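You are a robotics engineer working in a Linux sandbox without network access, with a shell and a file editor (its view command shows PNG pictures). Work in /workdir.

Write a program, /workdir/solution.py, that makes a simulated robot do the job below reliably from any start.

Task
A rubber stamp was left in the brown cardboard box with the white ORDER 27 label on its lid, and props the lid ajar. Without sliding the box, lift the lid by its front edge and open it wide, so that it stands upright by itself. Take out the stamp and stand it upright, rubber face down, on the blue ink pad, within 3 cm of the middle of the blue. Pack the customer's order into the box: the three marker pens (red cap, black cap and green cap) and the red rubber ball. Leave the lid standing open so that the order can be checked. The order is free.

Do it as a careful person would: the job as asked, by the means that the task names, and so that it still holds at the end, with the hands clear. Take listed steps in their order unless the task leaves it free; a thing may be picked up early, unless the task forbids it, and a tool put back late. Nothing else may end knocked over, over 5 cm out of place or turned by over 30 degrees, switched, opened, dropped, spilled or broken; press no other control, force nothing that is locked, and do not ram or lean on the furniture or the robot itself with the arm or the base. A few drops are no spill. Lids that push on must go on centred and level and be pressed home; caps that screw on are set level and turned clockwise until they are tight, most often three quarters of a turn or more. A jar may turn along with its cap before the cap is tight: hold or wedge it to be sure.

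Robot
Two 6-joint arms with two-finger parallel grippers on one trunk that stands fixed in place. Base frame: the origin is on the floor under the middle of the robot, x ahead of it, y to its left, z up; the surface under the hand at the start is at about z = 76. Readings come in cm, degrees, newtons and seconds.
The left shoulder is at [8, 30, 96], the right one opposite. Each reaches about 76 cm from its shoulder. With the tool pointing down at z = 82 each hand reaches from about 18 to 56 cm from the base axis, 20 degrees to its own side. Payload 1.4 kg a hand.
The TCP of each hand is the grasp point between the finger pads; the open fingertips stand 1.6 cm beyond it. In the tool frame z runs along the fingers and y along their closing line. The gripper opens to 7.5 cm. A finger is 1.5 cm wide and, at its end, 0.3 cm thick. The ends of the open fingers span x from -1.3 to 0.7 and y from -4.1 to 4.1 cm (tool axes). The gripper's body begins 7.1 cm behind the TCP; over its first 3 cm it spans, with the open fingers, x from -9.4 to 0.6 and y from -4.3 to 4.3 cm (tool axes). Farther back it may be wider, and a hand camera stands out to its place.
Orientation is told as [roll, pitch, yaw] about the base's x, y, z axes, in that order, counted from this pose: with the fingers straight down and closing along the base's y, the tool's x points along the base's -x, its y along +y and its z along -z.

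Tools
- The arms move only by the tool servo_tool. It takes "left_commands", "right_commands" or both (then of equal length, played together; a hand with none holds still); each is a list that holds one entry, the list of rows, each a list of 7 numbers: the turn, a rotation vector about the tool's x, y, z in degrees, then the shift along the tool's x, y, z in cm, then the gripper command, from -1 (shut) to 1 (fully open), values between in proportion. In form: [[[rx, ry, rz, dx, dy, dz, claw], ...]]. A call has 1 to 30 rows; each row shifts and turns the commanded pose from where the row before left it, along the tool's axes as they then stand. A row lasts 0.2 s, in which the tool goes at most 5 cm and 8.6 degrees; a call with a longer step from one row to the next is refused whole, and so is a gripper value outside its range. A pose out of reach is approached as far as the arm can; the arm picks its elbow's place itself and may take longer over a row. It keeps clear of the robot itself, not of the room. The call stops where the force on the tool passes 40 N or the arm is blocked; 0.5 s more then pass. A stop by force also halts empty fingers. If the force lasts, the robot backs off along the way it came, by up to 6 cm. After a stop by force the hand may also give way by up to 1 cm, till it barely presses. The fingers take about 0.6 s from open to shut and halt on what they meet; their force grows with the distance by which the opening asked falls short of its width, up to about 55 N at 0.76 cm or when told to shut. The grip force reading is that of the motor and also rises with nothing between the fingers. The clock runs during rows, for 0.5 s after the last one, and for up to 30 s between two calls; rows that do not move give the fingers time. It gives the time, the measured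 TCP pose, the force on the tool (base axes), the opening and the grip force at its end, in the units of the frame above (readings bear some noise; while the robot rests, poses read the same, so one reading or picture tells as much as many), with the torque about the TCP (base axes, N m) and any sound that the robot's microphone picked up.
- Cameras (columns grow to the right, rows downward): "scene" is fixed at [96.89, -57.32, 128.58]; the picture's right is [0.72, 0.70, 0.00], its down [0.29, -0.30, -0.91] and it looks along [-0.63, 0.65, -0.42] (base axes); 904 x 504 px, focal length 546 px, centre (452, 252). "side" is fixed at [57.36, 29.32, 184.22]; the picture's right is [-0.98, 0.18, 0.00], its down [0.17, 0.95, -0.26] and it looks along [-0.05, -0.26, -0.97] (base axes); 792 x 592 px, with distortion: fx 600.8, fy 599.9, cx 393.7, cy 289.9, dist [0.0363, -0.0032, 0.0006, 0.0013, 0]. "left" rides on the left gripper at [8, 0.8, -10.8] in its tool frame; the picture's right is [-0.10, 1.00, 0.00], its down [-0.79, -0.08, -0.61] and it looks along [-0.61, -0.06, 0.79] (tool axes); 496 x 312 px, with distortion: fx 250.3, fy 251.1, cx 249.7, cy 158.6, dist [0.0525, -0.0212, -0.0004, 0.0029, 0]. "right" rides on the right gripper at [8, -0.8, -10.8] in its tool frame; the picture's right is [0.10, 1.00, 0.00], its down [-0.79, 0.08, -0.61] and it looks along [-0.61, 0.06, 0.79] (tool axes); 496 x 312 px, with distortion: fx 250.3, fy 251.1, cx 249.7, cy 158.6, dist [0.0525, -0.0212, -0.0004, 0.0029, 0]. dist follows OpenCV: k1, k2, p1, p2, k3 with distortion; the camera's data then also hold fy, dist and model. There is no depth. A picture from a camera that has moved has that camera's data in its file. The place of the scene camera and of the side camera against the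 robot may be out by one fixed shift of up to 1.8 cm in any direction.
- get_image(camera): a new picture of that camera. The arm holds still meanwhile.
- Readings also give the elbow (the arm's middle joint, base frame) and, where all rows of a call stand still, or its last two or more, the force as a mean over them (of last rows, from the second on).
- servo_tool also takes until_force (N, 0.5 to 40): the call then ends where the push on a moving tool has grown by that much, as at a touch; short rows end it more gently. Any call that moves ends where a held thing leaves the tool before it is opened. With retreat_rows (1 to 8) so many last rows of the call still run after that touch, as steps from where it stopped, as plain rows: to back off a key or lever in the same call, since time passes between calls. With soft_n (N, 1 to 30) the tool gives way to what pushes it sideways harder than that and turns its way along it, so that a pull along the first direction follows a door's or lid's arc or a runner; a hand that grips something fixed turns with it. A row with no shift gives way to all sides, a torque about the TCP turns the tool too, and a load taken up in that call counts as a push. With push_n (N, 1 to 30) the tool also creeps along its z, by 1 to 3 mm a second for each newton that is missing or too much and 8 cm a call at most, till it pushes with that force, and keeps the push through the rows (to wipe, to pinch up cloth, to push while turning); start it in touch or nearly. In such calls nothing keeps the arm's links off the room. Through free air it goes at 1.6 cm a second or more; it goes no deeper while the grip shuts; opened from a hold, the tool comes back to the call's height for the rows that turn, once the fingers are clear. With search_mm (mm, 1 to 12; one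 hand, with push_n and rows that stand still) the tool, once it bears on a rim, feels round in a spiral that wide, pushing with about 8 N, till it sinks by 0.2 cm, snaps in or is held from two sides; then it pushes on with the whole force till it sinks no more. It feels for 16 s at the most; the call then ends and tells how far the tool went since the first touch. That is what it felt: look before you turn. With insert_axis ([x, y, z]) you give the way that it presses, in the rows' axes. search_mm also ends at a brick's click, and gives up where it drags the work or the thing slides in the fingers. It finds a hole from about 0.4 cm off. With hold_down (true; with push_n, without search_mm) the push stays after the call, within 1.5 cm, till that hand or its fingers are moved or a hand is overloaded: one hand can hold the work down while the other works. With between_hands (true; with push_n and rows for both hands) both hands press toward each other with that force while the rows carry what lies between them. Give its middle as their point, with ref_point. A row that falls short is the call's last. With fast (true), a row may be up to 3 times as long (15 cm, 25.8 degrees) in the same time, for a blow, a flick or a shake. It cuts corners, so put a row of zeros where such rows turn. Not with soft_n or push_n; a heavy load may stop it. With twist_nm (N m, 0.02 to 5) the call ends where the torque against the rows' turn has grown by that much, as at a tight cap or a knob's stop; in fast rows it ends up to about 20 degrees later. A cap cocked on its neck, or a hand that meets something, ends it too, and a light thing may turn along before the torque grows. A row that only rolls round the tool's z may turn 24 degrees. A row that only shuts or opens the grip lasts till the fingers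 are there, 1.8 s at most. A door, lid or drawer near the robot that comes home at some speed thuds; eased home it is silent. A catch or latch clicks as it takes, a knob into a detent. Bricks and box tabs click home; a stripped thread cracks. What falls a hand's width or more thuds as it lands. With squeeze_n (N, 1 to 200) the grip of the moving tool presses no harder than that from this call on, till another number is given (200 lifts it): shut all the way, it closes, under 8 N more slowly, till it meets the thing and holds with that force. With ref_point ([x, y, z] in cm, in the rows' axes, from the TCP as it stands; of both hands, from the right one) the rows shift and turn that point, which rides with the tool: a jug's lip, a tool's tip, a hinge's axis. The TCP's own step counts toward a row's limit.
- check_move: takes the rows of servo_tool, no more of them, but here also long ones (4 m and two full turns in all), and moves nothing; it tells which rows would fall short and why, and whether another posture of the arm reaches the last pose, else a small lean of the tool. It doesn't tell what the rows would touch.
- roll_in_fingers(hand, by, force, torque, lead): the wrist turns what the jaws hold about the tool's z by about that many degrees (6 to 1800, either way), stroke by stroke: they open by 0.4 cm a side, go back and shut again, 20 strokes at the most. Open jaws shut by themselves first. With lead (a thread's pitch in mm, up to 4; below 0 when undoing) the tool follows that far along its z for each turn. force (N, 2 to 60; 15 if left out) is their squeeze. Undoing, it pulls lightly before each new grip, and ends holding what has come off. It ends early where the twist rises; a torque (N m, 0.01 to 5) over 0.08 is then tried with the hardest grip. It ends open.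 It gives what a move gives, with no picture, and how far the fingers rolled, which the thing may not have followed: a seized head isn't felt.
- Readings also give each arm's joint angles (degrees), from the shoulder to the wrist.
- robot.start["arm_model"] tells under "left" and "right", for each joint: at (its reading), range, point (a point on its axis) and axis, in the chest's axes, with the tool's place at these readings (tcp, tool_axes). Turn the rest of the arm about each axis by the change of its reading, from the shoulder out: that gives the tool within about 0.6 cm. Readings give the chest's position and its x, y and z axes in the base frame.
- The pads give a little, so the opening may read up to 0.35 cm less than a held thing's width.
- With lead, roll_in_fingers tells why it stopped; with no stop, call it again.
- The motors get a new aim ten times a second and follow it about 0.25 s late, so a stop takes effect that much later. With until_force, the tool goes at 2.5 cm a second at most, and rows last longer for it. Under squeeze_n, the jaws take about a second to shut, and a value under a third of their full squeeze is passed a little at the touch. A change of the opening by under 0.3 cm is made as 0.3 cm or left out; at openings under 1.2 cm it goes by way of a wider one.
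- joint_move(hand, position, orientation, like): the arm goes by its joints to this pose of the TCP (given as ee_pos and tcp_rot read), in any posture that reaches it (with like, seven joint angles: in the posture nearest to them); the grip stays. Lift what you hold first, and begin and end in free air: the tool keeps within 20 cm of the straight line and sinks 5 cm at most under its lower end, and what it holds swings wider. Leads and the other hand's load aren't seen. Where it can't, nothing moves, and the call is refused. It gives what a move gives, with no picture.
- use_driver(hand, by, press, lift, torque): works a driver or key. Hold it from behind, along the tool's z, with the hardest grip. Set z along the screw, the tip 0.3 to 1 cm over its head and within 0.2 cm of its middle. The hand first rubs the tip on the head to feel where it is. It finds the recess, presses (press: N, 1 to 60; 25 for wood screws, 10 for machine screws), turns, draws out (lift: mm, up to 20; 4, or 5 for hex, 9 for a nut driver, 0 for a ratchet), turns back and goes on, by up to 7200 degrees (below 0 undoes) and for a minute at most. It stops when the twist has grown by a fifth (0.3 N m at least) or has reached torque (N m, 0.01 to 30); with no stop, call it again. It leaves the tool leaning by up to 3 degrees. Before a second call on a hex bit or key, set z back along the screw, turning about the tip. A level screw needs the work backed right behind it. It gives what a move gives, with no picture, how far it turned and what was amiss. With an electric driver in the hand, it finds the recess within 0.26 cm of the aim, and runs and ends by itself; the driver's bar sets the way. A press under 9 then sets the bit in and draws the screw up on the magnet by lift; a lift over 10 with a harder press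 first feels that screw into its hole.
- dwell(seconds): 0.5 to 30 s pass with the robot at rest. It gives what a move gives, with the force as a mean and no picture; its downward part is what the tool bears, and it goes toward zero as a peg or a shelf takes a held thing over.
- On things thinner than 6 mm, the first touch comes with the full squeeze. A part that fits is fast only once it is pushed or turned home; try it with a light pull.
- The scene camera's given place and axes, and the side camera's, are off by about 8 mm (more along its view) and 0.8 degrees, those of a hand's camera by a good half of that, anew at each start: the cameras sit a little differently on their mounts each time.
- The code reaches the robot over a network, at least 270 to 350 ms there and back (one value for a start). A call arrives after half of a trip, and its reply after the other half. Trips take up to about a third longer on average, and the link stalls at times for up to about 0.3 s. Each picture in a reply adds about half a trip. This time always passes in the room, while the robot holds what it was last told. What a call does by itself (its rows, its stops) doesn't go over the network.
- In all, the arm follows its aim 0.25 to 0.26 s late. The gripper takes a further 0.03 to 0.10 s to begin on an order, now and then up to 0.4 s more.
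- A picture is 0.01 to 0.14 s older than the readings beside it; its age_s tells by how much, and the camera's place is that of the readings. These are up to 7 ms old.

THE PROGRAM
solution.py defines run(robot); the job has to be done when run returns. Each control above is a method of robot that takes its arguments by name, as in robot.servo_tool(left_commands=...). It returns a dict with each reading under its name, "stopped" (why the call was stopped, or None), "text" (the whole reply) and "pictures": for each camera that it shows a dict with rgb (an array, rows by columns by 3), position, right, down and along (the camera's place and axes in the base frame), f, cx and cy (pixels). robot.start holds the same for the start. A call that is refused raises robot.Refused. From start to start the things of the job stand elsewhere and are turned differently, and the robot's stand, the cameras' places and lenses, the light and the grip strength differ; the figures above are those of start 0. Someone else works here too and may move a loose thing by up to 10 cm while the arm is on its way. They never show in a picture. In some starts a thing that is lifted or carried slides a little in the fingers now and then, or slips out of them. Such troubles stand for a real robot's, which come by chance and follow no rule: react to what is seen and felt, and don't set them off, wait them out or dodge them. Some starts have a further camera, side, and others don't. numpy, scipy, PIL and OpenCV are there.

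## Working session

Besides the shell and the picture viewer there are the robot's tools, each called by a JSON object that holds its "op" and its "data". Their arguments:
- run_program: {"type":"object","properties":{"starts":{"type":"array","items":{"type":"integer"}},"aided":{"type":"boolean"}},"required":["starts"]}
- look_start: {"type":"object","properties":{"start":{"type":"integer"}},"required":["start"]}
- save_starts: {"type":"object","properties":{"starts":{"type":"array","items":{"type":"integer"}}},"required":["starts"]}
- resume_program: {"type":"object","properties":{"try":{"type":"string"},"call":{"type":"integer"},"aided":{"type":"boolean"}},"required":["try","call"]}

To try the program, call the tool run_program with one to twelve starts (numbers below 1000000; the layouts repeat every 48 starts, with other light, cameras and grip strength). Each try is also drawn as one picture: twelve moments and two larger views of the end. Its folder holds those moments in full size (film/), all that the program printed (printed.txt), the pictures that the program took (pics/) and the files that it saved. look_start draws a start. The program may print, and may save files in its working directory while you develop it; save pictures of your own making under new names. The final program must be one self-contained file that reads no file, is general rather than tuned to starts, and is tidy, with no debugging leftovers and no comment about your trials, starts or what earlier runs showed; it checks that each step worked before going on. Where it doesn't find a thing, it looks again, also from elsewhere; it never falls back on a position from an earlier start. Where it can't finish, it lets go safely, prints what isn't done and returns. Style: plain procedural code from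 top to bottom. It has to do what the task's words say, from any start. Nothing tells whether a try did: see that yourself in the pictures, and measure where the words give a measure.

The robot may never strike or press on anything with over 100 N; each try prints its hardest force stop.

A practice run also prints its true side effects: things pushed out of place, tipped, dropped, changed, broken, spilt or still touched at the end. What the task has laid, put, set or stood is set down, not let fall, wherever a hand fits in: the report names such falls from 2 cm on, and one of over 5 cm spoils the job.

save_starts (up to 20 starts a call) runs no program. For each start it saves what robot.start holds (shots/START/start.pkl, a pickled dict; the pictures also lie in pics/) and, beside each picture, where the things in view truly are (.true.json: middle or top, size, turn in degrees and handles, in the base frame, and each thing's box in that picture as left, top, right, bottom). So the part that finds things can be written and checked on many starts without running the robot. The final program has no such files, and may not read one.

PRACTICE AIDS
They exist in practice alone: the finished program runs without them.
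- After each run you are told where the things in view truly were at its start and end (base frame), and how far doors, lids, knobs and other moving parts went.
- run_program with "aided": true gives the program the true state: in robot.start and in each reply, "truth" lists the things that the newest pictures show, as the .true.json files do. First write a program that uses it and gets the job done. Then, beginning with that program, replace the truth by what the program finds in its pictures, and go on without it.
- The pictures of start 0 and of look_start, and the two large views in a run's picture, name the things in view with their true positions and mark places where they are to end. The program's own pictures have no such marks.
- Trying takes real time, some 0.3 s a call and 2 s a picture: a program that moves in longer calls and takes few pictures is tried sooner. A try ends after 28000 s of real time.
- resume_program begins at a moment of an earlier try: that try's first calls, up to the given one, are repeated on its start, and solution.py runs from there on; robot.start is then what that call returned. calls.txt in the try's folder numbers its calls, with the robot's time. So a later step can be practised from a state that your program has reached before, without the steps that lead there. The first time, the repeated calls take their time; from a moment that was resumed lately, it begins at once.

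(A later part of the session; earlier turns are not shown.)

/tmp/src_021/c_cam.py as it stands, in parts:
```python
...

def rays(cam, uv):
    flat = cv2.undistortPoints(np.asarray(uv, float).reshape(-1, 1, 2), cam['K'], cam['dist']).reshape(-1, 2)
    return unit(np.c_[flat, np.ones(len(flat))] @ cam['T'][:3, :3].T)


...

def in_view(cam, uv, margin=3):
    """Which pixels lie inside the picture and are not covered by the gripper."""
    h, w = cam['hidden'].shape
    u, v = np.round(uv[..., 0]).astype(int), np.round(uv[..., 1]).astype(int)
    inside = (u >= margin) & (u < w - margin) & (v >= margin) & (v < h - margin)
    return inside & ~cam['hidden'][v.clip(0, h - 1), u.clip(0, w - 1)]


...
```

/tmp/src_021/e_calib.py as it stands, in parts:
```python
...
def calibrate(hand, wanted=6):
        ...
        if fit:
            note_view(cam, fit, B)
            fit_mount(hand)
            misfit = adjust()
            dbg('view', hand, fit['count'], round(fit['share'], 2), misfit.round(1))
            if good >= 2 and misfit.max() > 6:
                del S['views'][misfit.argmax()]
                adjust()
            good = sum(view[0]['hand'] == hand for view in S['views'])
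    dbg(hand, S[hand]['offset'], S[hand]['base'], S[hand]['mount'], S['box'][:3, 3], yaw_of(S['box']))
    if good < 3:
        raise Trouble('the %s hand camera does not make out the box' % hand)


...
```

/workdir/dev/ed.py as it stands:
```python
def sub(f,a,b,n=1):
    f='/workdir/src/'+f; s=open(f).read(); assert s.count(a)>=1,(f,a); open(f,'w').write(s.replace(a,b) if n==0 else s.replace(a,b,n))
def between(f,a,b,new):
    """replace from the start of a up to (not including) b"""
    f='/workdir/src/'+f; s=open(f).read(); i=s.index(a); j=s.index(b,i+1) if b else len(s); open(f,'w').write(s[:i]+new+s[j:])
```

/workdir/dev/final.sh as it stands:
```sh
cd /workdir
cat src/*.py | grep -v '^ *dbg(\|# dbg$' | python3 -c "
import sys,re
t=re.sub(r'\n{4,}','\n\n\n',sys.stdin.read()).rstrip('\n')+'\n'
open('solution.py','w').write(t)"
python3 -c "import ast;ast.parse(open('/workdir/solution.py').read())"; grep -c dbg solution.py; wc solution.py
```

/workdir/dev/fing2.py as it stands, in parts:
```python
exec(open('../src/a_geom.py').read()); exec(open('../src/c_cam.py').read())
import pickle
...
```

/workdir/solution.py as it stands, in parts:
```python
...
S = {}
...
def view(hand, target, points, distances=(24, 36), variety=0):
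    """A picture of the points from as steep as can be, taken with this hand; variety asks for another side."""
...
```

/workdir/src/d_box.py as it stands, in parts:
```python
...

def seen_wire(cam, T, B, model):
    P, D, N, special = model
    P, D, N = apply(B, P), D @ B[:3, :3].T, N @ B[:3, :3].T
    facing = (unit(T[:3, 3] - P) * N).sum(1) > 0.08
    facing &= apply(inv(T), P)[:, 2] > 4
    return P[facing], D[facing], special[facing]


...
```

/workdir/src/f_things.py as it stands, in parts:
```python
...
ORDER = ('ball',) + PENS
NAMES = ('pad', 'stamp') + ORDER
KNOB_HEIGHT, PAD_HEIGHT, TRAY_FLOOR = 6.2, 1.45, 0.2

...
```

```bash
cd /workdir && grep -n 'rays(\|NAMES\|on_plane\|seen_wire' src/*.py | cut -c1-120; python3 - <<'E'
exec(open('/workdir/dev/ed.py').read())
between('c_cam.py','def rays(cam, uv):','def in_view(','')
sub('f_things.py',"NAMES = ('pad', 'stamp') + ORDER\n","")
t=open('src/d_box.py').read().replace('seen_wire(cam, ','seen_wire('); open('src/d_box.py','w').write(t)
sub('e_calib.py',"good = sum(view[0]['hand'] == hand for view in S['views'])","good = sum(kept['hand'] == hand for kept, _, _ in S['views'])")
E
sh dev/final.sh; grep -n 'seen_wire\|def in_view' solution.py; grep -n '#' solution.py | cut -c1-140 | grep -v -- '-----'
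```

```text
src/a_geom.py:94:    angles = np.stack(np.broadcast_arrays(heading, -np.asarray(tilt), roll), -1)
src/c_cam.py:26:def rays(cam, uv):
src/c_cam.py:31:def on_plane(cam, uv, z):
src/c_cam.py:32:    d, eye = rays(cam, uv), cam['T'][:3, 3]
src/c_cam.py:54:    P = np.stack(np.broadcast_arrays(centre[0] + steps[:, None], centre[1] + steps[None, :], z), -1)
src/d_box.py:38:def seen_wire(cam, T, B, model):
src/d_box.py:50:    P, D, _ = seen_wire(cam, cam['T'], B, model)
src/d_box.py:79:        P, D, special = seen_wire(cam, T, B, model)
src/f_things.py:6:NAMES = ('pad', 'stamp') + ORDER
src/f_things.py:248:    grid = np.stack(np.broadcast_arrays(centre[0] + steps[:, None], centre[1] + steps, 0.0), -1).res
0
 2056 12702 92516 solution.py
453:def in_view(cam, uv, margin=3):
547:def seen_wire(T, B, model):
559:    P, D, _ = seen_wire(cam['T'], B, model)
588:        P, D, special = seen_wire(T, B, model)
20:# What the program knows so far: the last reply, each hand's calibration and load, the errors of the fixed cameras,
21:# the box frame, the lid's angle, the poses of the loose things, and places that were found empty or free.
123:# The elbow is kept well bent, since a nearly straight arm sags and swings.
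173:# Plans use true poses. The readings differ from them by joint offsets and a shift of the arm's base,
174:# which are measured with the hand cameras.
511:# Box frame: origin in the middle of the hinge, x from the front to the back, z up.
847:# A shape is a list of outline samples (where the colour changes), spots of known colour, and balls that fill it.
853:# Least and greatest log(red/green), log(blue/green), log(red/blue) and log(green) of a colour.
863:# How a colour stands out from the ground: two sets of weights for the log colours, and the most that any other
864:# edge counts.
1172:# The open gripper lies on its side. Its lower finger lifts the front edge, then presses the inside of the lid
1173:# back to the stop, from where the fold springs back to about upright.
1348:# The point of the tool frame that goes to the thing's middle, the openings to choose from, the widths of a good grip
1349:# and the squeeze.
```

{"op": "run_program", "data": {"starts": [144,145,146,147,148,149,150,151,152,153,154,155]}}

```text
start 144: the program ran to its end; ended at 593 s after 224 calls; force stops 0; side effects: none; picture: runs/023_start144/film.png
truly, at the start (base frame, cm): box lid middle [60.3, -10.0, 82.3], turned to 7.7 degrees (shut 0.0, open 98.0); ink pad top [44.6, 39.3, 77.4], turned -106.0 degrees; marker pen middle [42.0, 12.0, 76.9], turned 0.0 degrees; marker pen middle [52.0, 14.0, 76.9], turned -115.0 degrees; marker pen middle [46.0, -30.0, 76.9], turned 0.0 degrees; rubber ball middle [43.8, 18.0, 78.2], turned -2.0 degrees; ink pad middle [48.1, 38.3, 76.8], turned -106.0 degrees; lid right flap middle [62.8, 25.9, 76.1], turned to 0.0 degrees (shut 73.0, open 0.0); lid right flap middle [63.3, 25.4, 76.3], turned to 0.0 degrees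 (shut 73.0, open 0.0); lid right back tab middle [63.4, 40.2, 76.3], turned to 0.0 degrees (shut 88.0, open 0.0); lid right back tab middle [63.1, 40.7, 76.1], turned to 0.0 degrees (shut 88.0, open 0.0); order box middle [59.9, -10.0, 78.9], turned 0.0 degrees; lid right corner tab middle [62.7, 12.3, 76.1], turned to 0.0 degrees (shut 85.0, open 0.0); lid right corner tab middle [63.3, 11.8, 76.3], turned to 0.0 degrees (shut 85.0, open 0.0); box lid middle [46.9, -64.4, 93.6], turned to -0.0 degrees (shut 0.0, open 98.0); box lid middle [47.0, -65.3, 87.2], turned to -0.0 degrees (shut 0.0, open 98.0)
truly, at the end (base frame, cm): box lid middle [77.8, -10.0, 87.5], turned to 97.6 degrees (shut 0.0, open 98.0); rubber stamp middle [45.1, 38.0, 81.3], turned -112.0 degrees; ink pad top [44.6, 39.3, 77.4], turned -106.0 degrees; marker pen middle [57.2, -15.0, 77.1], turned -3.0 degrees; order box tray top [60.0, -10.0, 76.2], turned 0.0 degrees; marker pen middle [60.3, -11.0, 77.1], turned -179.0 degrees; marker pen middle [57.3, -7.5, 77.1], turned 0.0 degrees; rubber ball middle [57.3, -3.8, 78.4], turned -13.0 degrees; ink pad middle [48.1, 38.3, 76.8], turned -106.0 degrees; box lid middle [46.9, -64.4, 93.6], turned to -0.0 degrees (shut 0.0, open 98.0); box lid middle [47.1, -65.3, 100.1], turned to -0.0 degrees (shut 0.0, open 98.0); box lid middle [46.6, -63.4, 112.9], turned to -0.0 degrees (shut 0.0, open 98.0); box lid middle [46.8, -65.8, 106.5], turned to -0.0 degrees (shut 0.0, open 98.0); box lid middle [47.0, -65.3, 87.2], turned to -0.0 degrees (shut 0.0, open 98.0); box lid middle [47.2, -64.6, 80.8], turned to -0.0 degrees (shut 0.0, open 98.0); order box middle [59.9, -10.0, 78.9], turned 0.0 degrees
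truly, parts that move: box lid turns from 0 (shut) to 98 (open) degrees: 7.7 at the start, 7.7 to 97.7 on the way, 97.6 at the end; lid right flap turns from 73 (shut) to 0 (open) degrees: 0 at the start, 0 to 0 on the way, 0 at the end; lid right flap turns from 73 (shut) to 0 (open) degrees: 0 at the start, 0 to 0 on the way, 0 at the end; lid right back tab turns from 88 (shut) to 0 (open) degrees: 0 at the start, 0 to 0 on the way, 0 at the end; lid right back tab turns from 88 (shut) to 0 (open) degrees: 0 at the start, 0 to 0 on the way, 0 at the end; lid right corner tab turns from 85 (shut) to 0 (open) degrees: 0 at the start, 0 to 0 on the way, 0 at the end; lid right corner tab turns from 85 (shut) to 0 (open) degrees: 0 at the start, 0 to 0 on the way, 0 at the end; box lid turns from 0 (shut) to 98 (open) degrees: -0 at the start, -0 to -0 on the way, -0 at the end
The lid stands open, the stamp is on the pad and the order is packed.

start 145: the program ran to its end; ended at 577 s after 217 calls; force stops 0; side effects: none; picture: runs/023_start145/film.png
truly, at the start (base frame, cm): box lid middle [60.3, -15.0, 82.3], turned to 7.7 degrees (shut 0.0, open 98.0); ink pad top [49.5, 24.5, 77.4], turned -18.0 degrees; marker pen middle [42.0, 7.0, 76.9], turned 0.0 degrees; marker pen middle [52.0, 9.0, 76.9], turned -115.0 degrees; marker pen middle [46.0, -35.0, 76.9], turned 0.0 degrees; rubber ball middle [38.2, 25.0, 78.2], turned -98.0 degrees; ink pad middle [50.6, 28.0, 76.8], turned -18.0 degrees; order box middle [59.9, -15.0, 78.9], turned 0.0 degrees; lid right back tab middle [63.1, 35.7, 76.1], turned to 0.0 degrees (shut 88.0, open 0.0); lid right back tab middle [63.4, 35.2, 76.3], turned to 0.0 degrees (shut 88.0, open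 0.0); lid right flap middle [62.8, 20.9, 76.1], turned to 0.0 degrees (shut 73.0, open 0.0); lid right flap middle [63.3, 20.4, 76.3], turned to 0.0 degrees (shut 73.0, open 0.0); tray right flap middle [64.0, 51.0, 76.3], turned to -0.0 degrees (shut 90.0, open 0.0); lid right corner tab middle [62.7, 7.3, 76.1], turned to 0.0 degrees (shut 85.0, open 0.0); tray right flap middle [63.8, 51.5, 76.1], turned to 0.0 degrees (shut 90.0, open 0.0); lid right corner tab middle [63.3, 6.8, 76.3], turned to 0.0 degrees (shut 85.0, open 0.0)
truly, at the end (base frame, cm): box lid middle [77.8, -15.0, 87.5], turned to 97.2 degrees (shut 0.0, open 98.0); rubber stamp middle [49.1, 24.2, 81.3], turned -17.0 degrees; ink pad top [49.5, 24.5, 77.4], turned -18.0 degrees; marker pen middle [58.0, -16.1, 77.1], turned 4.0 degrees; order box tray top [60.0, -15.0, 76.2], turned 0.0 degrees; marker pen middle [59.2, -19.5, 77.1], turned -180.0 degrees; marker pen middle [59.3, -12.9, 77.1], turned 1.0 degrees; rubber ball middle [56.2, -8.6, 78.4], turned -79.0 degrees; ink pad middle [50.6, 28.0, 76.8], turned -18.0 degrees; order box middle [60.0, -15.0, 78.9], turned 0.0 degrees; box lid middle [46.9, -69.4, 93.6], turned to -0.0 degrees (shut 0.0, open 98.0); box lid middle [47.1, -70.3, 100.1], turned to -0.0 degrees (shut 0.0, open 98.0); takeaway box middle [46.6, -69.4, 91.8], turned 177.0 degrees; takeaway box middle [46.3, -68.4, 111.1], turned 176.0 degrees; takeaway box middle [46.7, -70.3, 98.2], turned 176.0 degrees; lid right back tab middle [63.1, 35.7, 76.1], turned to 0.0 degrees (shut 88.0, open 0.0)
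truly, parts that move: box lid turns from 0 (shut) to 98 (open) degrees: 7.7 at the start, 7.7 to 97.4 on the way, 97.2 at the end; lid right back tab turns from 88 (shut) to 0 (open) degrees: 0 at the start, 0 to 0 on the way, 0 at the end; lid right back tab turns from 88 (shut) to 0 (open) degrees: 0 at the start, 0 to 0 on the way, 0 at the end; lid right flap turns from 73 (shut) to 0 (open) degrees: 0 at the start, 0 to 0 on the way, 0 at the end; lid right flap turns from 73 (shut) to 0 (open) degrees: 0 at the start, 0 to 0 on the way, 0 at the end; tray right flap turns from 90 (shut) to 0 (open) degrees: -0 at the start, -0 to -0 on the way, -0 at the end; lid right corner tab turns from 85 (shut) to 0 (open) degrees: 0 at the start, 0 to 0 on the way, 0 at the end; tray right flap turns from 90 (shut) to 0 (open) degrees: 0 at the start, 0 to 0 on the way, 0 at the end
The lid stands open, the stamp is on the pad and the order is packed.

start 146: the program ran to its end; ended at 555 s after 219 calls; force stops 0; side effects: none; picture: runs/023_start146/film.png
truly, at the start (base frame, cm): box lid middle [55.3, -10.0, 82.3], turned to 7.7 degrees (shut 0.0, open 98.0); ink pad top [48.2, 36.3, 77.4], turned 176.0 degrees; marker pen middle [37.0, 12.0, 76.9], turned 0.0 degrees; marker pen middle [47.0, 14.0, 76.9], turned -115.0 degrees; marker pen middle [41.0, -30.0, 76.9], turned 0.0 degrees; rubber ball middle [30.4, 36.1, 78.2], turned 145.0 degrees; ink pad middle [47.9, 32.7, 76.8], turned 176.0 degrees; lid right flap middle [57.8, 25.9, 76.1], turned to 0.0 degrees (shut 73.0, open 0.0); lid right flap middle [58.3, 25.4, 76.3], turned to 0.0 degrees (shut 73.0, open 0.0); lid right back tab middle [58.4, 40.2, 76.3], turned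 to 0.0 degrees (shut 88.0, open 0.0); order box middle [54.9, -10.0, 78.9], turned 0.0 degrees; lid right corner tab middle [57.7, 12.3, 76.1], turned to 0.0 degrees (shut 85.0, open 0.0); lid right corner tab middle [58.3, 11.8, 76.3], turned to 0.0 degrees (shut 85.0, open 0.0); box lid middle [41.9, -64.4, 93.6], turned to -0.0 degrees (shut 0.0, open 98.0); tray right flap middle [59.0, 56.0, 76.3], turned to -0.0 degrees (shut 90.0, open 0.0); box lid middle [42.0, -65.3, 87.2], turned to -0.0 degrees (shut 0.0, open 98.0)
truly, at the end (base frame, cm): box lid middle [72.8, -10.0, 87.6], turned to 96.2 degrees (shut 0.0, open 98.0); rubber stamp middle [48.4, 36.2, 81.3], turned -8.0 degrees; ink pad top [48.2, 36.3, 77.4], turned 176.0 degrees; marker pen middle [53.7, -11.2, 77.2], turned -1.0 degrees; order box tray top [55.2, -10.0, 76.2], turned 0.0 degrees; marker pen middle [54.7, -14.7, 77.1], turned -178.0 degrees; marker pen middle [55.6, -7.6, 77.1], turned 0.0 degrees; rubber ball middle [50.6, -3.3, 78.4], turned 157.0 degrees; ink pad middle [47.9, 32.7, 76.8], turned 176.0 degrees; box lid middle [41.9, -64.4, 93.6], turned to -0.0 degrees (shut 0.0, open 98.0); box lid middle [42.1, -65.3, 100.1], turned to -0.0 degrees (shut 0.0, open 98.0); takeaway box middle [41.3, -63.4, 111.1], turned 176.0 degrees; box lid middle [42.0, -65.3, 87.2], turned to -0.0 degrees (shut 0.0, open 98.0); box lid middle [41.6, -63.4, 112.9], turned to -0.0 degrees (shut 0.0, open 98.0); box lid middle [41.8, -65.8, 106.5], turned to -0.0 degrees (shut 0.0, open 98.0); order box middle [55.1, -10.0, 78.9], turned 0.0 degrees
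truly, parts that move: box lid turns from 0 (shut) to 98 (open) degrees: 7.7 at the start, 7.7 to 7.7 on the way, 7.7 at the end; lid right flap turns from 73 (shut) to 0 (open) degrees: 0 at the start, 0 to 0 on the way, 0 at the end; lid right flap turns from 73 (shut) to 0 (open) degrees: 0 at the start, 0 to 0 on the way, 0 at the end; lid right back tab turns from 88 (shut) to 0 (open) degrees: 0 at the start, 0 to 0 on the way, 0 at the end; lid right corner tab turns from 85 (shut) to 0 (open) degrees: 0 at the start, 0 to 0 on the way, 0 at the end; lid right corner tab turns from 85 (shut) to 0 (open) degrees: 0 at the start, 0 to 0 on the way, 0 at the end; box lid turns from 0 (shut) to 98 (open) degrees: -0 at the start, -0 to -0 on the way, -0 at the end; tray right flap turns from 90 (shut) to 0 (open) degrees: -0 at the start, -0 to -0 on the way, -0 at the end
The lid stands open, the stamp is on the pad and the order is packed.

start 147: the program ran to its end; ended at 556 s after 220 calls; force stops 0; side effects: none; picture: runs/023_start147/film.png
truly, at the start (base frame, cm): box lid middle [60.3, -5.0, 82.3], turned to 7.7 degrees (shut 0.0, open 98.0); ink pad top [50.2, 37.9, 77.5], turned -36.0 degrees; marker pen middle [42.0, 17.0, 76.9], turned 0.0 degrees; marker pen middle [52.0, 19.0, 76.9], turned -115.0 degrees; marker pen middle [46.0, -25.0, 76.9], turned 0.0 degrees; rubber ball middle [37.2, 23.5, 78.2], turned -57.0 degrees; ink pad middle [52.3, 40.8, 76.9], turned -36.0 degrees; lid right flap middle [62.8, 30.9, 76.1], turned to -0.0 degrees (shut 73.0, open 0.0); lid right flap middle [63.3, 30.4, 76.3], turned to -0.0 degrees (shut 73.0, open 0.0); lid right corner tab middle [62.7, 17.3, 76.1], turned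 to 0.0 degrees (shut 85.0, open 0.0); lid right corner tab middle [63.3, 16.8, 76.3], turned to 0.0 degrees (shut 85.0, open 0.0); lid right back tab middle [63.4, 45.2, 76.3], turned to 0.0 degrees (shut 88.0, open 0.0); box lid middle [46.9, -59.4, 93.6], turned to -0.0 degrees (shut 0.0, open 98.0); box lid middle [47.0, -60.3, 87.2], turned to -0.0 degrees (shut 0.0, open 98.0); box lid middle [47.2, -59.6, 80.8], turned to -0.0 degrees (shut 0.0, open 98.0); order box middle [59.9, -5.0, 78.9], turned 0.0 degrees
truly, at the end (base frame, cm): box lid middle [77.5, -5.0, 87.6], turned to 96.0 degrees (shut 0.0, open 98.0); rubber stamp middle [49.9, 37.4, 81.3], turned -35.0 degrees; ink pad top [50.2, 37.9, 77.5], turned -36.0 degrees; marker pen middle [57.2, -10.1, 77.1], turned -1.0 degrees; order box tray top [60.0, -5.0, 76.2], turned 0.0 degrees; marker pen middle [58.2, -6.1, 77.1], turned 180.0 degrees; marker pen middle [57.3, -3.1, 77.1], turned 0.0 degrees; rubber ball middle [57.0, 0.8, 78.4], turned -48.0 degrees; ink pad middle [52.3, 40.8, 76.9], turned -36.0 degrees; box lid middle [46.9, -59.4, 93.6], turned to -0.0 degrees (shut 0.0, open 98.0); box lid middle [47.1, -60.3, 100.1], turned to -0.0 degrees (shut 0.0, open 98.0); box lid middle [47.0, -60.3, 87.2], turned to -0.0 degrees (shut 0.0, open 98.0); box lid middle [46.8, -60.8, 106.5], turned to -0.0 degrees (shut 0.0, open 98.0); box lid middle [46.6, -58.4, 112.9], turned to -0.0 degrees (shut 0.0, open 98.0); box lid middle [47.2, -59.6, 80.8], turned to -0.0 degrees (shut 0.0, open 98.0); takeaway box middle [46.4, -57.7, 117.5], turned 177.0 degrees
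truly, parts that move: box lid turns from 0 (shut) to 98 (open) degrees: 7.7 at the start, 7.7 to 96.4 on the way, 96 at the end; lid right flap turns from 73 (shut) to 0 (open) degrees: -0 at the start, -0 to -0 on the way, -0 at the end; lid right flap turns from 73 (shut) to 0 (open) degrees: -0 at the start, -0 to -0 on the way, -0 at the end; lid right corner tab turns from 85 (shut) to 0 (open) degrees: 0 at the start, 0 to 0 on the way, 0 at the end; lid right corner tab turns from 85 (shut) to 0 (open) degrees: 0 at the start, 0 to 0.1 on the way, 0.1 at the end; lid right back tab turns from 88 (shut) to 0 (open) degrees: 0 at the start, 0 to 0 on the way, 0 at the end; box lid turns from 0 (shut) to 98 (open) degrees: -0 at the start, -0 to -0 on the way, -0 at the end; box lid turns from 0 (shut) to 98 (open) degrees: -0 at the start, -0 to -0 on the way, -0 at the end
The lid stands open, the stamp is on the pad and the order is packed.

start 148: the program ran to its end; ended at 511 s after 207 calls; force stops 0; side effects: none; picture: runs/023_start148/film.png
truly, at the start (base frame, cm): box lid middle [55.3, -15.0, 82.3], turned to 7.7 degrees (shut 0.0, open 98.0); ink pad top [39.7, 34.8, 77.4], turned -136.0 degrees; marker pen middle [37.0, 7.0, 76.9], turned 0.0 degrees; marker pen middle [47.0, 9.0, 76.9], turned -115.0 degrees; marker pen middle [41.0, -35.0, 76.9], turned 0.0 degrees; rubber ball middle [38.8, 15.9, 78.2], turned -161.0 degrees; ink pad middle [42.2, 32.2, 76.8], turned -136.0 degrees; order box middle [54.9, -15.0, 78.9], turned 0.0 degrees; lid right back tab middle [58.1, 35.7, 76.1], turned to 0.0 degrees (shut 88.0, open 0.0); lid right back tab middle [58.4, 35.2, 76.3], turned to 0.0 degrees (shut 88.0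, open 0.0); lid right flap middle [57.8, 20.9, 76.1], turned to 0.0 degrees (shut 73.0, open 0.0); lid right flap middle [58.3, 20.4, 76.3], turned to 0.0 degrees (shut 73.0, open 0.0); tray right flap middle [59.0, 51.0, 76.3], turned to -0.0 degrees (shut 90.0, open 0.0); tray right flap middle [58.8, 51.5, 76.1], turned to 0.0 degrees (shut 90.0, open 0.0); lid right corner tab middle [57.7, 7.3, 76.1], turned to 0.0 degrees (shut 85.0, open 0.0); lid right corner tab middle [58.3, 6.8, 76.3], turned to 0.0 degrees (shut 85.0, open 0.0)
truly, at the end (base frame, cm): box lid middle [72.6, -15.0, 87.6], turned to 96.0 degrees (shut 0.0, open 98.0); rubber stamp middle [39.4, 35.1, 81.3], turned 40.0 degrees; ink pad top [39.7, 34.8, 77.4], turned -135.0 degrees; marker pen middle [52.7, -16.3, 77.1], turned 1.0 degrees; order box tray top [55.0, -15.0, 76.2], turned 0.0 degrees; marker pen middle [55.9, -20.0, 77.1], turned -175.0 degrees; marker pen middle [58.5, -12.8, 77.1], turned 4.0 degrees; rubber ball middle [51.0, -8.9, 78.4], turned -167.0 degrees; ink pad middle [42.2, 32.2, 76.8], turned -135.0 degrees; order box middle [55.0, -15.0, 78.9], turned 0.0 degrees; lid right back tab middle [58.1, 35.7, 76.1], turned to 0.0 degrees (shut 88.0, open 0.0); lid right back tab middle [58.4, 35.2, 76.3], turned to 0.0 degrees (shut 88.0, open 0.0); box lid middle [41.9, -69.4, 93.6], turned to -0.0 degrees (shut 0.0, open 98.0); tray right flap middle [59.0, 51.0, 76.3], turned to -0.0 degrees (shut 90.0, open 0.0); tray right flap middle [58.8, 51.5, 76.1], turned to 0.0 degrees (shut 90.0, open 0.0); box lid middle [42.1, -70.3, 100.1], turned to -0.0 degrees (shut 0.0, open 98.0)
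truly, parts that move: box lid turns from 0 (shut) to 98 (open) degrees: 7.7 at the start, 7.7 to 97 on the way, 96 at the end; lid right back tab turns from 88 (shut) to 0 (open) degrees: 0 at the start, 0 to 0 on the way, 0 at the end; lid right back tab turns from 88 (shut) to 0 (open) degrees: 0 at the start, 0 to 0 on the way, 0 at the end; lid right flap turns from 73 (shut) to 0 (open) degrees: 0 at the start, 0 to 0 on the way, 0 at the end; lid right flap turns from 73 (shut) to 0 (open) degrees: 0 at the start, 0 to 0 on the way, 0 at the end; tray right flap turns from 90 (shut) to 0 (open) degrees: -0 at the start, -0 to -0 on the way, -0 at the end; tray right flap turns from 90 (shut) to 0 (open) degrees: 0 at the start, 0 to 0 on the way, 0 at the end; lid right corner tab turns from 85 (shut) to 0 (open) degrees: 0 at the start, 0 to 0 on the way, 0 at the end
The lid stands open, the stamp is on the pad and the order is packed.

start 149: the program ran to its end; ended at 627 s after 231 calls; force stops 0; side effects: none; picture: runs/023_start149/film.png
truly, at the start (base frame, cm): box lid middle [60.3, -10.0, 82.3], turned to 7.7 degrees (shut 0.0, open 98.0); ink pad top [40.5, 43.3, 77.4], turned -109.0 degrees; marker pen middle [42.0, 12.0, 76.9], turned 0.0 degrees; marker pen middle [52.0, 14.0, 76.9], turned -115.0 degrees; marker pen middle [46.0, -30.0, 76.9], turned 0.0 degrees; rubber ball middle [35.5, 23.3, 78.2], turned -178.0 degrees; ink pad middle [43.9, 42.1, 76.8], turned -109.0 degrees; lid right flap middle [62.8, 25.9, 76.1], turned to 0.0 degrees (shut 73.0, open 0.0); lid right flap middle [63.3, 25.4, 76.3], turned to 0.0 degrees (shut 73.0, open 0.0); lid right back tab middle [63.4, 40.2, 76.3], turned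 to 0.0 degrees (shut 88.0, open 0.0); lid right back tab middle [63.1, 40.7, 76.1], turned to 0.0 degrees (shut 88.0, open 0.0); order box middle [59.9, -10.0, 78.9], turned 0.0 degrees; lid right corner tab middle [62.7, 12.3, 76.1], turned to 0.0 degrees (shut 85.0, open 0.0); lid right corner tab middle [63.3, 11.8, 76.3], turned to 0.0 degrees (shut 85.0, open 0.0); box lid middle [46.9, -64.4, 93.6], turned to -0.0 degrees (shut 0.0, open 98.0); takeaway box middle [46.6, -64.4, 91.8], turned 177.0 degrees
truly, at the end (base frame, cm): box lid middle [77.9, -10.0, 87.4], turned to 97.7 degrees (shut 0.0, open 98.0); rubber stamp middle [40.5, 44.0, 81.3], turned 55.0 degrees; ink pad top [40.5, 43.3, 77.4], turned -109.0 degrees; marker pen middle [57.1, -11.4, 77.1], turned 2.0 degrees; order box tray top [60.0, -10.0, 76.2], turned 0.0 degrees; marker pen middle [59.4, -14.5, 77.1], turned -179.0 degrees; marker pen middle [57.6, -8.0, 77.1], turned -2.0 degrees; rubber ball middle [61.1, -3.7, 78.4], turned 174.0 degrees; ink pad middle [43.9, 42.1, 76.8], turned -109.0 degrees; box lid middle [46.9, -64.4, 93.6], turned to -0.0 degrees (shut 0.0, open 98.0); box lid middle [47.1, -65.3, 100.1], turned to -0.0 degrees (shut 0.0, open 98.0); box lid middle [47.0, -65.3, 87.2], turned to -0.0 degrees (shut 0.0, open 98.0); box lid middle [46.8, -65.8, 106.5], turned to -0.0 degrees (shut 0.0, open 98.0); takeaway box middle [46.5, -65.8, 104.6], turned 177.0 degrees; takeaway box middle [46.4, -64.4, 111.1], turned 177.0 degrees; box lid middle [46.8, -64.4, 112.9], turned to -0.0 degrees (shut 0.0, open 98.0)
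truly, parts that move: box lid turns from 0 (shut) to 98 (open) degrees: 7.7 at the start, 7.7 to 97.9 on the way, 97.7 at the end; lid right flap turns from 73 (shut) to 0 (open) degrees: 0 at the start, 0 to 0 on the way, 0 at the end; lid right flap turns from 73 (shut) to 0 (open) degrees: 0 at the start, 0 to 0 on the way, 0 at the end; lid right back tab turns from 88 (shut) to 0 (open) degrees: 0 at the start, 0 to 0 on the way, 0 at the end; lid right back tab turns from 88 (shut) to 0 (open) degrees: 0 at the start, 0 to 0 on the way, 0 at the end; lid right corner tab turns from 85 (shut) to 0 (open) degrees: 0 at the start, 0 to 0 on the way, 0 at the end; lid right corner tab turns from 85 (shut) to 0 (open) degrees: 0 at the start, 0 to 0 on the way, 0 at the end; box lid turns from 0 (shut) to 98 (open) degrees: -0 at the start, -0 to -0 on the way, -0 at the end
The lid stands open, the stamp is on the pad and the order is packed.

start 150: the program ran to its end; ended at 655 s after 235 calls; force stops 0; side effects: none; picture: runs/023_start150/film.png
truly, at the start (base frame, cm): box lid middle [65.3, -10.0, 82.3], turned to 7.7 degrees (shut 0.0, open 98.0); ink pad top [50.4, 29.5, 77.4], turned -30.0 degrees; marker pen middle [47.0, 12.0, 76.9], turned 0.0 degrees; marker pen middle [57.0, 14.0, 76.9], turned -115.0 degrees; marker pen middle [51.0, -30.0, 76.9], turned 0.0 degrees; rubber ball middle [40.3, 17.7, 78.2], turned -17.0 degrees; ink pad middle [52.2, 32.6, 76.8], turned -30.0 degrees; lid right flap middle [67.8, 25.9, 76.1], turned to 0.0 degrees (shut 73.0, open 0.0); lid right flap middle [68.3, 25.4, 76.3], turned to 0.0 degrees (shut 73.0, open 0.0); order box middle [64.9, -10.0, 78.9], turned 0.0 degrees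; lid right back tab middle [68.1, 40.7, 76.1], turned to 0.0 degrees (shut 88.0, open 0.0); lid right back tab middle [68.4, 40.2, 76.3], turned to 0.0 degrees (shut 88.0, open 0.0); lid right corner tab middle [67.7, 12.3, 76.1], turned to 0.0 degrees (shut 85.0, open 0.0); lid right corner tab middle [68.3, 11.8, 76.3], turned to 0.0 degrees (shut 85.0, open 0.0); box lid middle [51.9, -64.4, 93.6], turned to -0.0 degrees (shut 0.0, open 98.0); box lid middle [52.0, -65.3, 87.2], turned to -0.0 degrees (shut 0.0, open 98.0)
truly, at the end (base frame, cm): box lid middle [82.8, -10.0, 87.5], turned to 97.5 degrees (shut 0.0, open 98.0); rubber stamp middle [50.2, 29.1, 81.3], turned -47.0 degrees; ink pad top [50.4, 29.5, 77.4], turned -30.0 degrees; marker pen middle [62.2, -14.8, 77.1], turned -1.0 degrees; order box tray top [65.0, -10.0, 76.2], turned 0.0 degrees; marker pen middle [64.1, -10.9, 77.1], turned -180.0 degrees; marker pen middle [62.1, -8.1, 77.1], turned -3.0 degrees; rubber ball middle [62.7, -3.9, 78.4], turned -47.0 degrees; ink pad middle [52.2, 32.6, 76.8], turned -30.0 degrees; box lid middle [51.9, -64.4, 93.6], turned to -0.0 degrees (shut 0.0, open 98.0); box lid middle [52.1, -65.3, 100.1], turned to -0.0 degrees (shut 0.0, open 98.0); takeaway box middle [51.6, -64.4, 91.8], turned 177.0 degrees; takeaway box middle [51.7, -65.3, 98.2], turned 176.0 degrees; takeaway box middle [51.3, -63.4, 111.1], turned 176.0 degrees; box lid middle [51.6, -63.4, 112.9], turned to -0.0 degrees (shut 0.0, open 98.0); box lid middle [52.0, -65.3, 87.2], turned to -0.0 degrees (shut 0.0, open 98.0)
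truly, parts that move: box lid turns from 0 (shut) to 98 (open) degrees: 7.7 at the start, 7.7 to 97.7 on the way, 97.5 at the end; lid right flap turns from 73 (shut) to 0 (open) degrees: 0 at the start, 0 to 0 on the way, 0 at the end; lid right flap turns from 73 (shut) to 0 (open) degrees: 0 at the start, 0 to 0 on the way, 0 at the end; lid right back tab turns from 88 (shut) to 0 (open) degrees: 0 at the start, 0 to 0 on the way, 0 at the end; lid right back tab turns from 88 (shut) to 0 (open) degrees: 0 at the start, 0 to 0 on the way, 0 at the end; lid right corner tab turns from 85 (shut) to 0 (open) degrees: 0 at the start, 0 to 0 on the way, 0 at the end; lid right corner tab turns from 85 (shut) to 0 (open) degrees: 0 at the start, 0 to 0 on the way, 0 at the end; box lid turns from 0 (shut) to 98 (open) degrees: -0 at the start, -0 to -0 on the way, -0 at the end
The lid stands open, the stamp is on the pad and the order is packed.

start 151: the program ran to its end; ended at 539 s after 205 calls; force stops 0; side effects: none; picture: runs/023_start151/film.png
truly, at the start (base frame, cm): box lid middle [55.3, -10.0, 82.3], turned to 7.7 degrees (shut 0.0, open 98.0); ink pad top [44.8, 36.4, 77.4], turned -164.0 degrees; marker pen middle [37.0, 12.0, 76.9], turned 0.0 degrees; marker pen middle [47.0, 14.0, 76.9], turned -115.0 degrees; marker pen middle [41.0, -30.0, 76.9], turned 0.0 degrees; rubber ball middle [31.8, 27.6, 78.2], turned 1.0 degrees; ink pad middle [45.8, 32.9, 76.8], turned -164.0 degrees; lid right flap middle [57.8, 25.9, 76.1], turned to 0.0 degrees (shut 73.0, open 0.0); lid right flap middle [58.3, 25.4, 76.3], turned to 0.0 degrees (shut 73.0, open 0.0); lid right back tab middle [58.4, 40.2, 76.3], turned to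 0.0 degrees (shut 88.0, open 0.0); order box middle [54.9, -10.0, 78.9], turned 0.0 degrees; lid right corner tab middle [57.7, 12.3, 76.1], turned to 0.0 degrees (shut 85.0, open 0.0); lid right corner tab middle [58.3, 11.8, 76.3], turned to 0.0 degrees (shut 85.0, open 0.0); tray right flap middle [59.0, 56.0, 76.3], turned to -0.0 degrees (shut 90.0, open 0.0); box lid middle [41.9, -64.4, 93.6], turned to -0.0 degrees (shut 0.0, open 98.0); tray right flap middle [58.8, 56.5, 76.1], turned to 0.0 degrees (shut 90.0, open 0.0)
truly, at the end (base frame, cm): box lid middle [72.6, -10.0, 87.6], turned to 96.2 degrees (shut 0.0, open 98.0); rubber stamp middle [44.8, 36.4, 81.3], turned 10.0 degrees; ink pad top [44.8, 36.4, 77.4], turned -164.0 degrees; marker pen middle [52.9, -11.1, 77.1], turned 1.0 degrees; order box tray top [55.0, -10.0, 76.2], turned 0.0 degrees; marker pen middle [47.0, 14.0, 76.9], turned -115.0 degrees; marker pen middle [57.0, -14.7, 77.1], turned 2.0 degrees; rubber ball middle [49.1, -4.6, 78.4], turned 15.0 degrees; ink pad middle [45.8, 32.9, 76.8], turned -164.0 degrees; box lid middle [41.9, -64.4, 93.6], turned to -0.0 degrees (shut 0.0, open 98.0); box lid middle [42.1, -65.3, 100.1], turned to -0.0 degrees (shut 0.0, open 98.0); box lid middle [42.0, -65.3, 87.2], turned to -0.0 degrees (shut 0.0, open 98.0); box lid middle [41.6, -63.4, 112.9], turned to -0.0 degrees (shut 0.0, open 98.0); box lid middle [41.8, -65.8, 106.5], turned to -0.0 degrees (shut 0.0, open 98.0); order box middle [54.9, -10.0, 78.9], turned 0.0 degrees; lid right back tab middle [58.1, 40.7, 76.1], turned to 0.0 degrees (shut 88.0, open 0.0)
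truly, parts that move: box lid turns from 0 (shut) to 98 (open) degrees: 7.7 at the start, 7.7 to 96.5 on the way, 96.2 at the end; lid right flap turns from 73 (shut) to 0 (open) degrees: 0 at the start, 0 to 0 on the way, 0 at the end; lid right flap turns from 73 (shut) to 0 (open) degrees: 0 at the start, 0 to 0 on the way, 0 at the end; lid right back tab turns from 88 (shut) to 0 (open) degrees: 0 at the start, 0 to 0 on the way, 0 at the end; lid right corner tab turns from 85 (shut) to 0 (open) degrees: 0 at the start, 0 to 0 on the way, 0 at the end; lid right corner tab turns from 85 (shut) to 0 (open) degrees: 0 at the start, 0 to 0 on the way, 0 at the end; tray right flap turns from 90 (shut) to 0 (open) degrees: -0 at the start, -0 to -0 on the way, -0 at the end; box lid turns from 0 (shut) to 98 (open) degrees: -0 at the start, -0 to -0 on the way, -0 at the end
The lid stands open, the stamp is on the pad and the order is packed.

start 152: the program ran to its end; ended at 656 s after 243 calls; force stops 0; side effects: none; picture: runs/023_start152/film.png
truly, at the start (base frame, cm): box lid middle [65.3, -5.0, 82.3], turned to 7.7 degrees (shut 0.0, open 98.0); ink pad top [44.9, 48.0, 77.4], turned -154.0 degrees; marker pen middle [47.0, 17.0, 76.9], turned 0.0 degrees; marker pen middle [57.0, 19.0, 76.9], turned -115.0 degrees; marker pen middle [51.0, -25.0, 76.9], turned 0.0 degrees; rubber ball middle [49.8, 31.3, 78.2], turned 162.0 degrees; ink pad middle [46.5, 44.8, 76.8], turned -154.0 degrees; lid right flap middle [67.8, 30.9, 76.1], turned to 0.0 degrees (shut 73.0, open 0.0); lid right flap middle [68.3, 30.4, 76.3], turned to 0.0 degrees (shut 73.0, open 0.0); box lid middle [51.9, -59.4, 93.6], turned to -0.0 degrees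 (shut 0.0, open 98.0); box lid middle [52.0, -60.3, 87.2], turned to -0.0 degrees (shut 0.0, open 98.0); box lid middle [52.2, -59.6, 80.8], turned to -0.0 degrees (shut 0.0, open 98.0); lid right corner tab middle [67.7, 17.3, 76.1], turned to 0.0 degrees (shut 85.0, open 0.0); lid right corner tab middle [68.3, 16.8, 76.3], turned to 0.0 degrees (shut 85.0, open 0.0); takeaway box middle [51.8, -59.6, 78.9], turned 176.0 degrees; box lid middle [52.1, -60.3, 100.1], turned to -0.0 degrees (shut 0.0, open 98.0)
truly, at the end (base frame, cm): box lid middle [82.7, -4.2, 88.1], turned to 91.3 degrees (shut 0.0, open 98.0); rubber stamp middle [44.7, 48.4, 81.3], turned 26.0 degrees; ink pad top [44.9, 48.0, 77.4], turned -154.0 degrees; marker pen middle [66.7, -9.7, 77.1], turned 2.0 degrees; order box tray top [66.1, -4.9, 76.2], turned 2.0 degrees; marker pen middle [62.5, -2.8, 77.1], turned -177.0 degrees; marker pen middle [63.7, -6.5, 77.1], turned 1.0 degrees; rubber ball middle [64.1, 1.4, 78.4], turned 52.0 degrees; ink pad middle [46.5, 44.8, 76.8], turned -154.0 degrees; box lid middle [51.9, -59.4, 93.6], turned to -0.0 degrees (shut 0.0, open 98.0); box lid middle [52.1, -60.3, 100.1], turned to -0.0 degrees (shut 0.0, open 98.0); takeaway box middle [51.7, -60.3, 98.2], turned 176.0 degrees; takeaway box middle [51.3, -58.4, 111.1], turned 176.0 degrees; box lid middle [52.0, -60.3, 87.2], turned to -0.0 degrees (shut 0.0, open 98.0); box lid middle [51.8, -60.8, 106.5], turned to -0.0 degrees (shut 0.0, open 98.0); box lid middle [51.6, -58.4, 112.9], turned to -0.0 degrees (shut 0.0, open 98.0)
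truly, parts that move: box lid turns from 0 (shut) to 98 (open) degrees: 7.7 at the start, 7.7 to 7.7 on the way, 7.7 at the end; lid right flap turns from 73 (shut) to 0 (open) degrees: 0 at the start, 0 to 0 on the way, 0 at the end; lid right flap turns from 73 (shut) to 0 (open) degrees: 0 at the start, 0 to 0 on the way, 0 at the end; box lid turns from 0 (shut) to 98 (open) degrees: -0 at the start, -0 to -0 on the way, -0 at the end; box lid turns from 0 (shut) to 98 (open) degrees: -0 at the start, -0 to -0 on the way, -0 at the end; box lid turns from 0 (shut) to 98 (open) degrees: -0 at the start, -0 to -0 on the way, -0 at the end; lid right corner tab turns from 85 (shut) to 0 (open) degrees: 0 at the start, 0 to 0 on the way, 0 at the end; lid right corner tab turns from 85 (shut) to 0 (open) degrees: 0 at the start, 0 to 0 on the way, 0 at the end
Setback: the finger has missed the edge of the lid
The lid stands open, the stamp is on the pad and the order is packed.

start 153: the program ran to its end; ended at 578 s after 220 calls; force stops 0; side effects: none; picture: runs/023_start153/film.png
truly, at the start (base frame, cm): box lid middle [60.3, -10.0, 82.3], turned to 7.7 degrees (shut 0.0, open 98.0); ink pad top [51.5, 33.9, 77.4], turned 54.0 degrees; marker pen middle [42.0, 12.0, 76.9], turned 0.0 degrees; marker pen middle [52.0, 14.0, 76.9], turned -115.0 degrees; marker pen middle [46.0, -30.0, 76.9], turned 0.0 degrees; rubber ball middle [35.6, 25.2, 78.2], turned 10.0 degrees; ink pad middle [48.6, 36.0, 76.8], turned 54.0 degrees; lid right flap middle [62.8, 25.9, 76.1], turned to 0.0 degrees (shut 73.0, open 0.0); lid right flap middle [63.3, 25.4, 76.3], turned to 0.0 degrees (shut 73.0, open 0.0); lid right back tab middle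 [63.4, 40.2, 76.3], turned to 0.0 degrees (shut 88.0, open 0.0); lid right back tab middle [63.1, 40.7, 76.1], turned to 0.0 degrees (shut 88.0, open 0.0); order box middle [59.9, -10.0, 78.9], turned 0.0 degrees; lid right corner tab middle [62.7, 12.3, 76.1], turned to 0.0 degrees (shut 85.0, open 0.0); lid right corner tab middle [63.3, 11.8, 76.3], turned to 0.0 degrees (shut 85.0, open 0.0); box lid middle [46.9, -64.4, 93.6], turned to -0.0 degrees (shut 0.0, open 98.0); box lid middle [47.0, -65.3, 87.2], turned to -0.0 degrees (shut 0.0, open 98.0)
truly, at the end (base frame, cm): box lid middle [77.9, -10.0, 87.4], turned to 97.7 degrees (shut 0.0, open 98.0); rubber stamp middle [51.4, 34.2, 81.3], turned 44.0 degrees; ink pad top [51.5, 33.9, 77.4], turned 54.0 degrees; marker pen middle [57.1, -14.6, 77.1], turned 1.0 degrees; order box tray top [60.0, -10.0, 76.2], turned 0.0 degrees; marker pen middle [59.6, -10.3, 77.1], turned 179.0 degrees; marker pen middle [57.4, -7.6, 77.1], turned 4.0 degrees; rubber ball middle [55.9, -4.1, 78.4], turned 7.0 degrees; ink pad middle [48.6, 36.0, 76.8], turned 54.0 degrees; box lid middle [46.9, -64.4, 93.6], turned to -0.0 degrees (shut 0.0, open 98.0); box lid middle [47.1, -65.3, 100.1], turned to -0.0 degrees (shut 0.0, open 98.0); box lid middle [47.0, -65.3, 87.2], turned to -0.0 degrees (shut 0.0, open 98.0); box lid middle [46.6, -63.4, 112.9], turned to -0.0 degrees (shut 0.0, open 98.0); box lid middle [46.8, -65.8, 106.5], turned to -0.0 degrees (shut 0.0, open 98.0); takeaway box middle [46.5, -65.8, 104.6], turned 177.0 degrees; takeaway box middle [46.4, -62.7, 117.5], turned 177.0 degrees
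truly, parts that move: box lid turns from 0 (shut) to 98 (open) degrees: 7.7 at the start, 7.7 to 97.9 on the way, 97.7 at the end; lid right flap turns from 73 (shut) to 0 (open) degrees: 0 at the start, 0 to 0 on the way, 0 at the end; lid right flap turns from 73 (shut) to 0 (open) degrees: 0 at the start, 0 to 0 on the way, 0 at the end; lid right back tab turns from 88 (shut) to 0 (open) degrees: 0 at the start, 0 to 0 on the way, 0 at the end; lid right back tab turns from 88 (shut) to 0 (open) degrees: 0 at the start, 0 to 0 on the way, 0 at the end; lid right corner tab turns from 85 (shut) to 0 (open) degrees: 0 at the start, 0 to 0 on the way, 0 at the end; lid right corner tab turns from 85 (shut) to 0 (open) degrees: 0 at the start, 0 to 0 on the way, 0 at the end; box lid turns from 0 (shut) to 98 (open) degrees: -0 at the start, -0 to -0 on the way, -0 at the end
The lid stands open, the stamp is on the pad and the order is packed.

start 154: the program ran to its end; ended at 567 s after 221 calls; force stops 0; side effects: none; picture: runs/023_start154/film.png
truly, at the start (base frame, cm): box lid middle [60.3, -10.0, 82.3], turned to 7.7 degrees (shut 0.0, open 98.0); ink pad top [41.5, 32.7, 77.4], turned -84.0 degrees; marker pen middle [42.0, 12.0, 76.9], turned 0.0 degrees; marker pen middle [52.0, 14.0, 76.9], turned -115.0 degrees; marker pen middle [46.0, -30.0, 76.9], turned 0.0 degrees; rubber ball middle [34.6, 18.0, 78.2], turned 6.0 degrees; ink pad middle [45.1, 33.1, 76.8], turned -84.0 degrees; lid right flap middle [62.8, 25.9, 76.1], turned to 0.0 degrees (shut 73.0, open 0.0); lid right flap middle [63.3, 25.4, 76.3], turned to 0.0 degrees (shut 73.0, open 0.0); lid right back tab middle [63.1, 40.7, 76.1], turned to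 0.0 degrees (shut 88.0, open 0.0); lid right back tab middle [63.4, 40.2, 76.3], turned to 0.0 degrees (shut 88.0, open 0.0); order box middle [59.9, -10.0, 78.9], turned 0.0 degrees; lid right corner tab middle [62.7, 12.3, 76.1], turned to 0.0 degrees (shut 85.0, open 0.0); lid right corner tab middle [63.3, 11.8, 76.3], turned to 0.0 degrees (shut 85.0, open 0.0); box lid middle [46.9, -64.4, 93.6], turned to -0.0 degrees (shut 0.0, open 98.0); box lid middle [47.0, -65.3, 87.2], turned to -0.0 degrees (shut 0.0, open 98.0)
truly, at the end (base frame, cm): box lid middle [77.4, -10.0, 87.7], turned to 95.6 degrees (shut 0.0, open 98.0); rubber stamp middle [40.9, 32.1, 81.3], turned -86.0 degrees; ink pad top [41.5, 32.7, 77.4], turned -84.0 degrees; marker pen middle [57.3, -14.9, 77.1], turned -1.0 degrees; marker pen middle [57.6, -11.0, 77.1], turned -180.0 degrees; marker pen middle [57.3, -8.2, 77.1], turned 0.0 degrees; rubber ball middle [58.1, -3.9, 78.4], turned 7.0 degrees; ink pad middle [45.1, 33.1, 76.8], turned -84.0 degrees; box lid middle [46.9, -64.4, 93.6], turned to -0.0 degrees (shut 0.0, open 98.0); box lid middle [47.1, -65.3, 100.1], turned to -0.0 degrees (shut 0.0, open 98.0); box lid middle [47.0, -65.3, 87.2], turned to -0.0 degrees (shut 0.0, open 98.0); box lid middle [46.6, -63.4, 112.9], turned to -0.0 degrees (shut 0.0, open 98.0); box lid middle [46.8, -65.8, 106.5], turned to -0.0 degrees (shut 0.0, open 98.0); order box middle [59.9, -10.0, 78.9], turned 0.0 degrees; takeaway box middle [46.4, -62.7, 117.5], turned 177.0 degrees; box lid middle [47.2, -64.6, 80.8], turned to -0.0 degrees (shut 0.0, open 98.0)
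truly, parts that move: box lid turns from 0 (shut) to 98 (open) degrees: 7.7 at the start, 7.7 to 96 on the way, 95.6 at the end; lid right flap turns from 73 (shut) to 0 (open) degrees: 0 at the start, 0 to 0 on the way, 0 at the end; lid right flap turns from 73 (shut) to 0 (open) degrees: 0 at the start, 0 to 0 on the way, 0 at the end; lid right back tab turns from 88 (shut) to 0 (open) degrees: 0 at the start, 0 to 0 on the way, 0 at the end; lid right back tab turns from 88 (shut) to 0 (open) degrees: 0 at the start, 0 to 0 on the way, 0 at the end; lid right corner tab turns from 85 (shut) to 0 (open) degrees: 0 at the start, 0 to 0 on the way, 0 at the end; lid right corner tab turns from 85 (shut) to 0 (open) degrees: 0 at the start, 0 to 0 on the way, 0 at the end; box lid turns from 0 (shut) to 98 (open) degrees: -0 at the start, -0 to -0 on the way, -0 at the end
The lid stands open, the stamp is on the pad and the order is packed.

start 155: the program ran to its end; ended at 619 s after 232 calls; force stops 0; side effects: none; picture: runs/023_start155/film.png
truly, at the start (base frame, cm): box lid middle [60.3, -10.0, 82.3], turned to 7.7 degrees (shut 0.0, open 98.0); ink pad top [51.2, 43.0, 77.4], turned 171.0 degrees; marker pen middle [42.0, 12.0, 76.9], turned 0.0 degrees; marker pen middle [52.0, 14.0, 76.9], turned -115.0 degrees; marker pen middle [46.0, -30.0, 76.9], turned 0.0 degrees; rubber ball middle [42.4, 27.6, 78.2], turned 176.0 degrees; ink pad middle [50.6, 39.4, 76.8], turned 171.0 degrees; lid right flap middle [62.8, 25.9, 76.1], turned to 0.0 degrees (shut 73.0, open 0.0); lid right flap middle [63.3, 25.4, 76.3], turned to 0.0 degrees (shut 73.0, open 0.0); lid right back tab middle [63.1, 40.7, 76.1], turned to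 0.0 degrees (shut 88.0, open 0.0); lid right back tab middle [63.4, 40.2, 76.3], turned to 0.0 degrees (shut 88.0, open 0.0); order box middle [59.9, -10.0, 78.9], turned 0.0 degrees; lid right corner tab middle [62.7, 12.3, 76.1], turned to 0.0 degrees (shut 85.0, open 0.0); lid right corner tab middle [63.3, 11.8, 76.3], turned to 0.0 degrees (shut 85.0, open 0.0); box lid middle [46.9, -64.4, 93.6], turned to -0.0 degrees (shut 0.0, open 98.0); takeaway box middle [46.6, -64.4, 91.8], turned 177.0 degrees
truly, at the end (base frame, cm): box lid middle [77.5, -10.0, 87.7], turned to 95.6 degrees (shut 0.0, open 98.0); rubber stamp middle [51.1, 42.6, 81.3], turned -10.0 degrees; ink pad top [51.2, 43.0, 77.4], turned 171.0 degrees; marker pen middle [57.2, -11.2, 77.2], turned -3.0 degrees; order box tray top [60.0, -10.0, 76.2], turned 0.0 degrees; marker pen middle [57.6, -14.3, 77.1], turned -177.0 degrees; marker pen middle [57.5, -8.0, 77.1], turned -1.0 degrees; rubber ball middle [59.4, -3.8, 78.4], turned -180.0 degrees; ink pad middle [50.6, 39.4, 76.8], turned 171.0 degrees; box lid middle [46.9, -64.4, 93.6], turned to -0.0 degrees (shut 0.0, open 98.0); box lid middle [47.1, -65.3, 100.1], turned to -0.0 degrees (shut 0.0, open 98.0); takeaway box middle [46.6, -64.4, 91.8], turned 177.0 degrees; takeaway box middle [46.7, -65.3, 98.2], turned 176.0 degrees; takeaway box middle [46.3, -63.4, 111.1], turned 176.0 degrees; box lid middle [47.0, -65.3, 87.2], turned to -0.0 degrees (shut 0.0, open 98.0); box lid middle [46.6, -63.4, 112.9], turned to -0.0 degrees (shut 0.0, open 98.0)
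truly, parts that move: box lid turns from 0 (shut) to 98 (open) degrees: 7.7 at the start, 7.7 to 7.7 on the way, 7.7 at the end; lid right flap turns from 73 (shut) to 0 (open) degrees: 0 at the start, 0 to 0 on the way, 0 at the end; lid right flap turns from 73 (shut) to 0 (open) degrees: 0 at the start, 0 to 0 on the way, 0 at the end; lid right back tab turns from 88 (shut) to 0 (open) degrees: 0 at the start, 0 to 0 on the way, 0 at the end; lid right back tab turns from 88 (shut) to 0 (open) degrees: 0 at the start, 0 to 0 on the way, 0 at the end; lid right corner tab turns from 85 (shut) to 0 (open) degrees: 0 at the start, 0 to 0 on the way, 0 at the end; lid right corner tab turns from 85 (shut) to 0 (open) degrees: 0 at the start, 0 to 0 on the way, 0 at the end; box lid turns from 0 (shut) to 98 (open) degrees: -0 at the start, -0 to -0 on the way, -0 at the end
The lid stands open, the stamp is on the pad and the order is packed.
```

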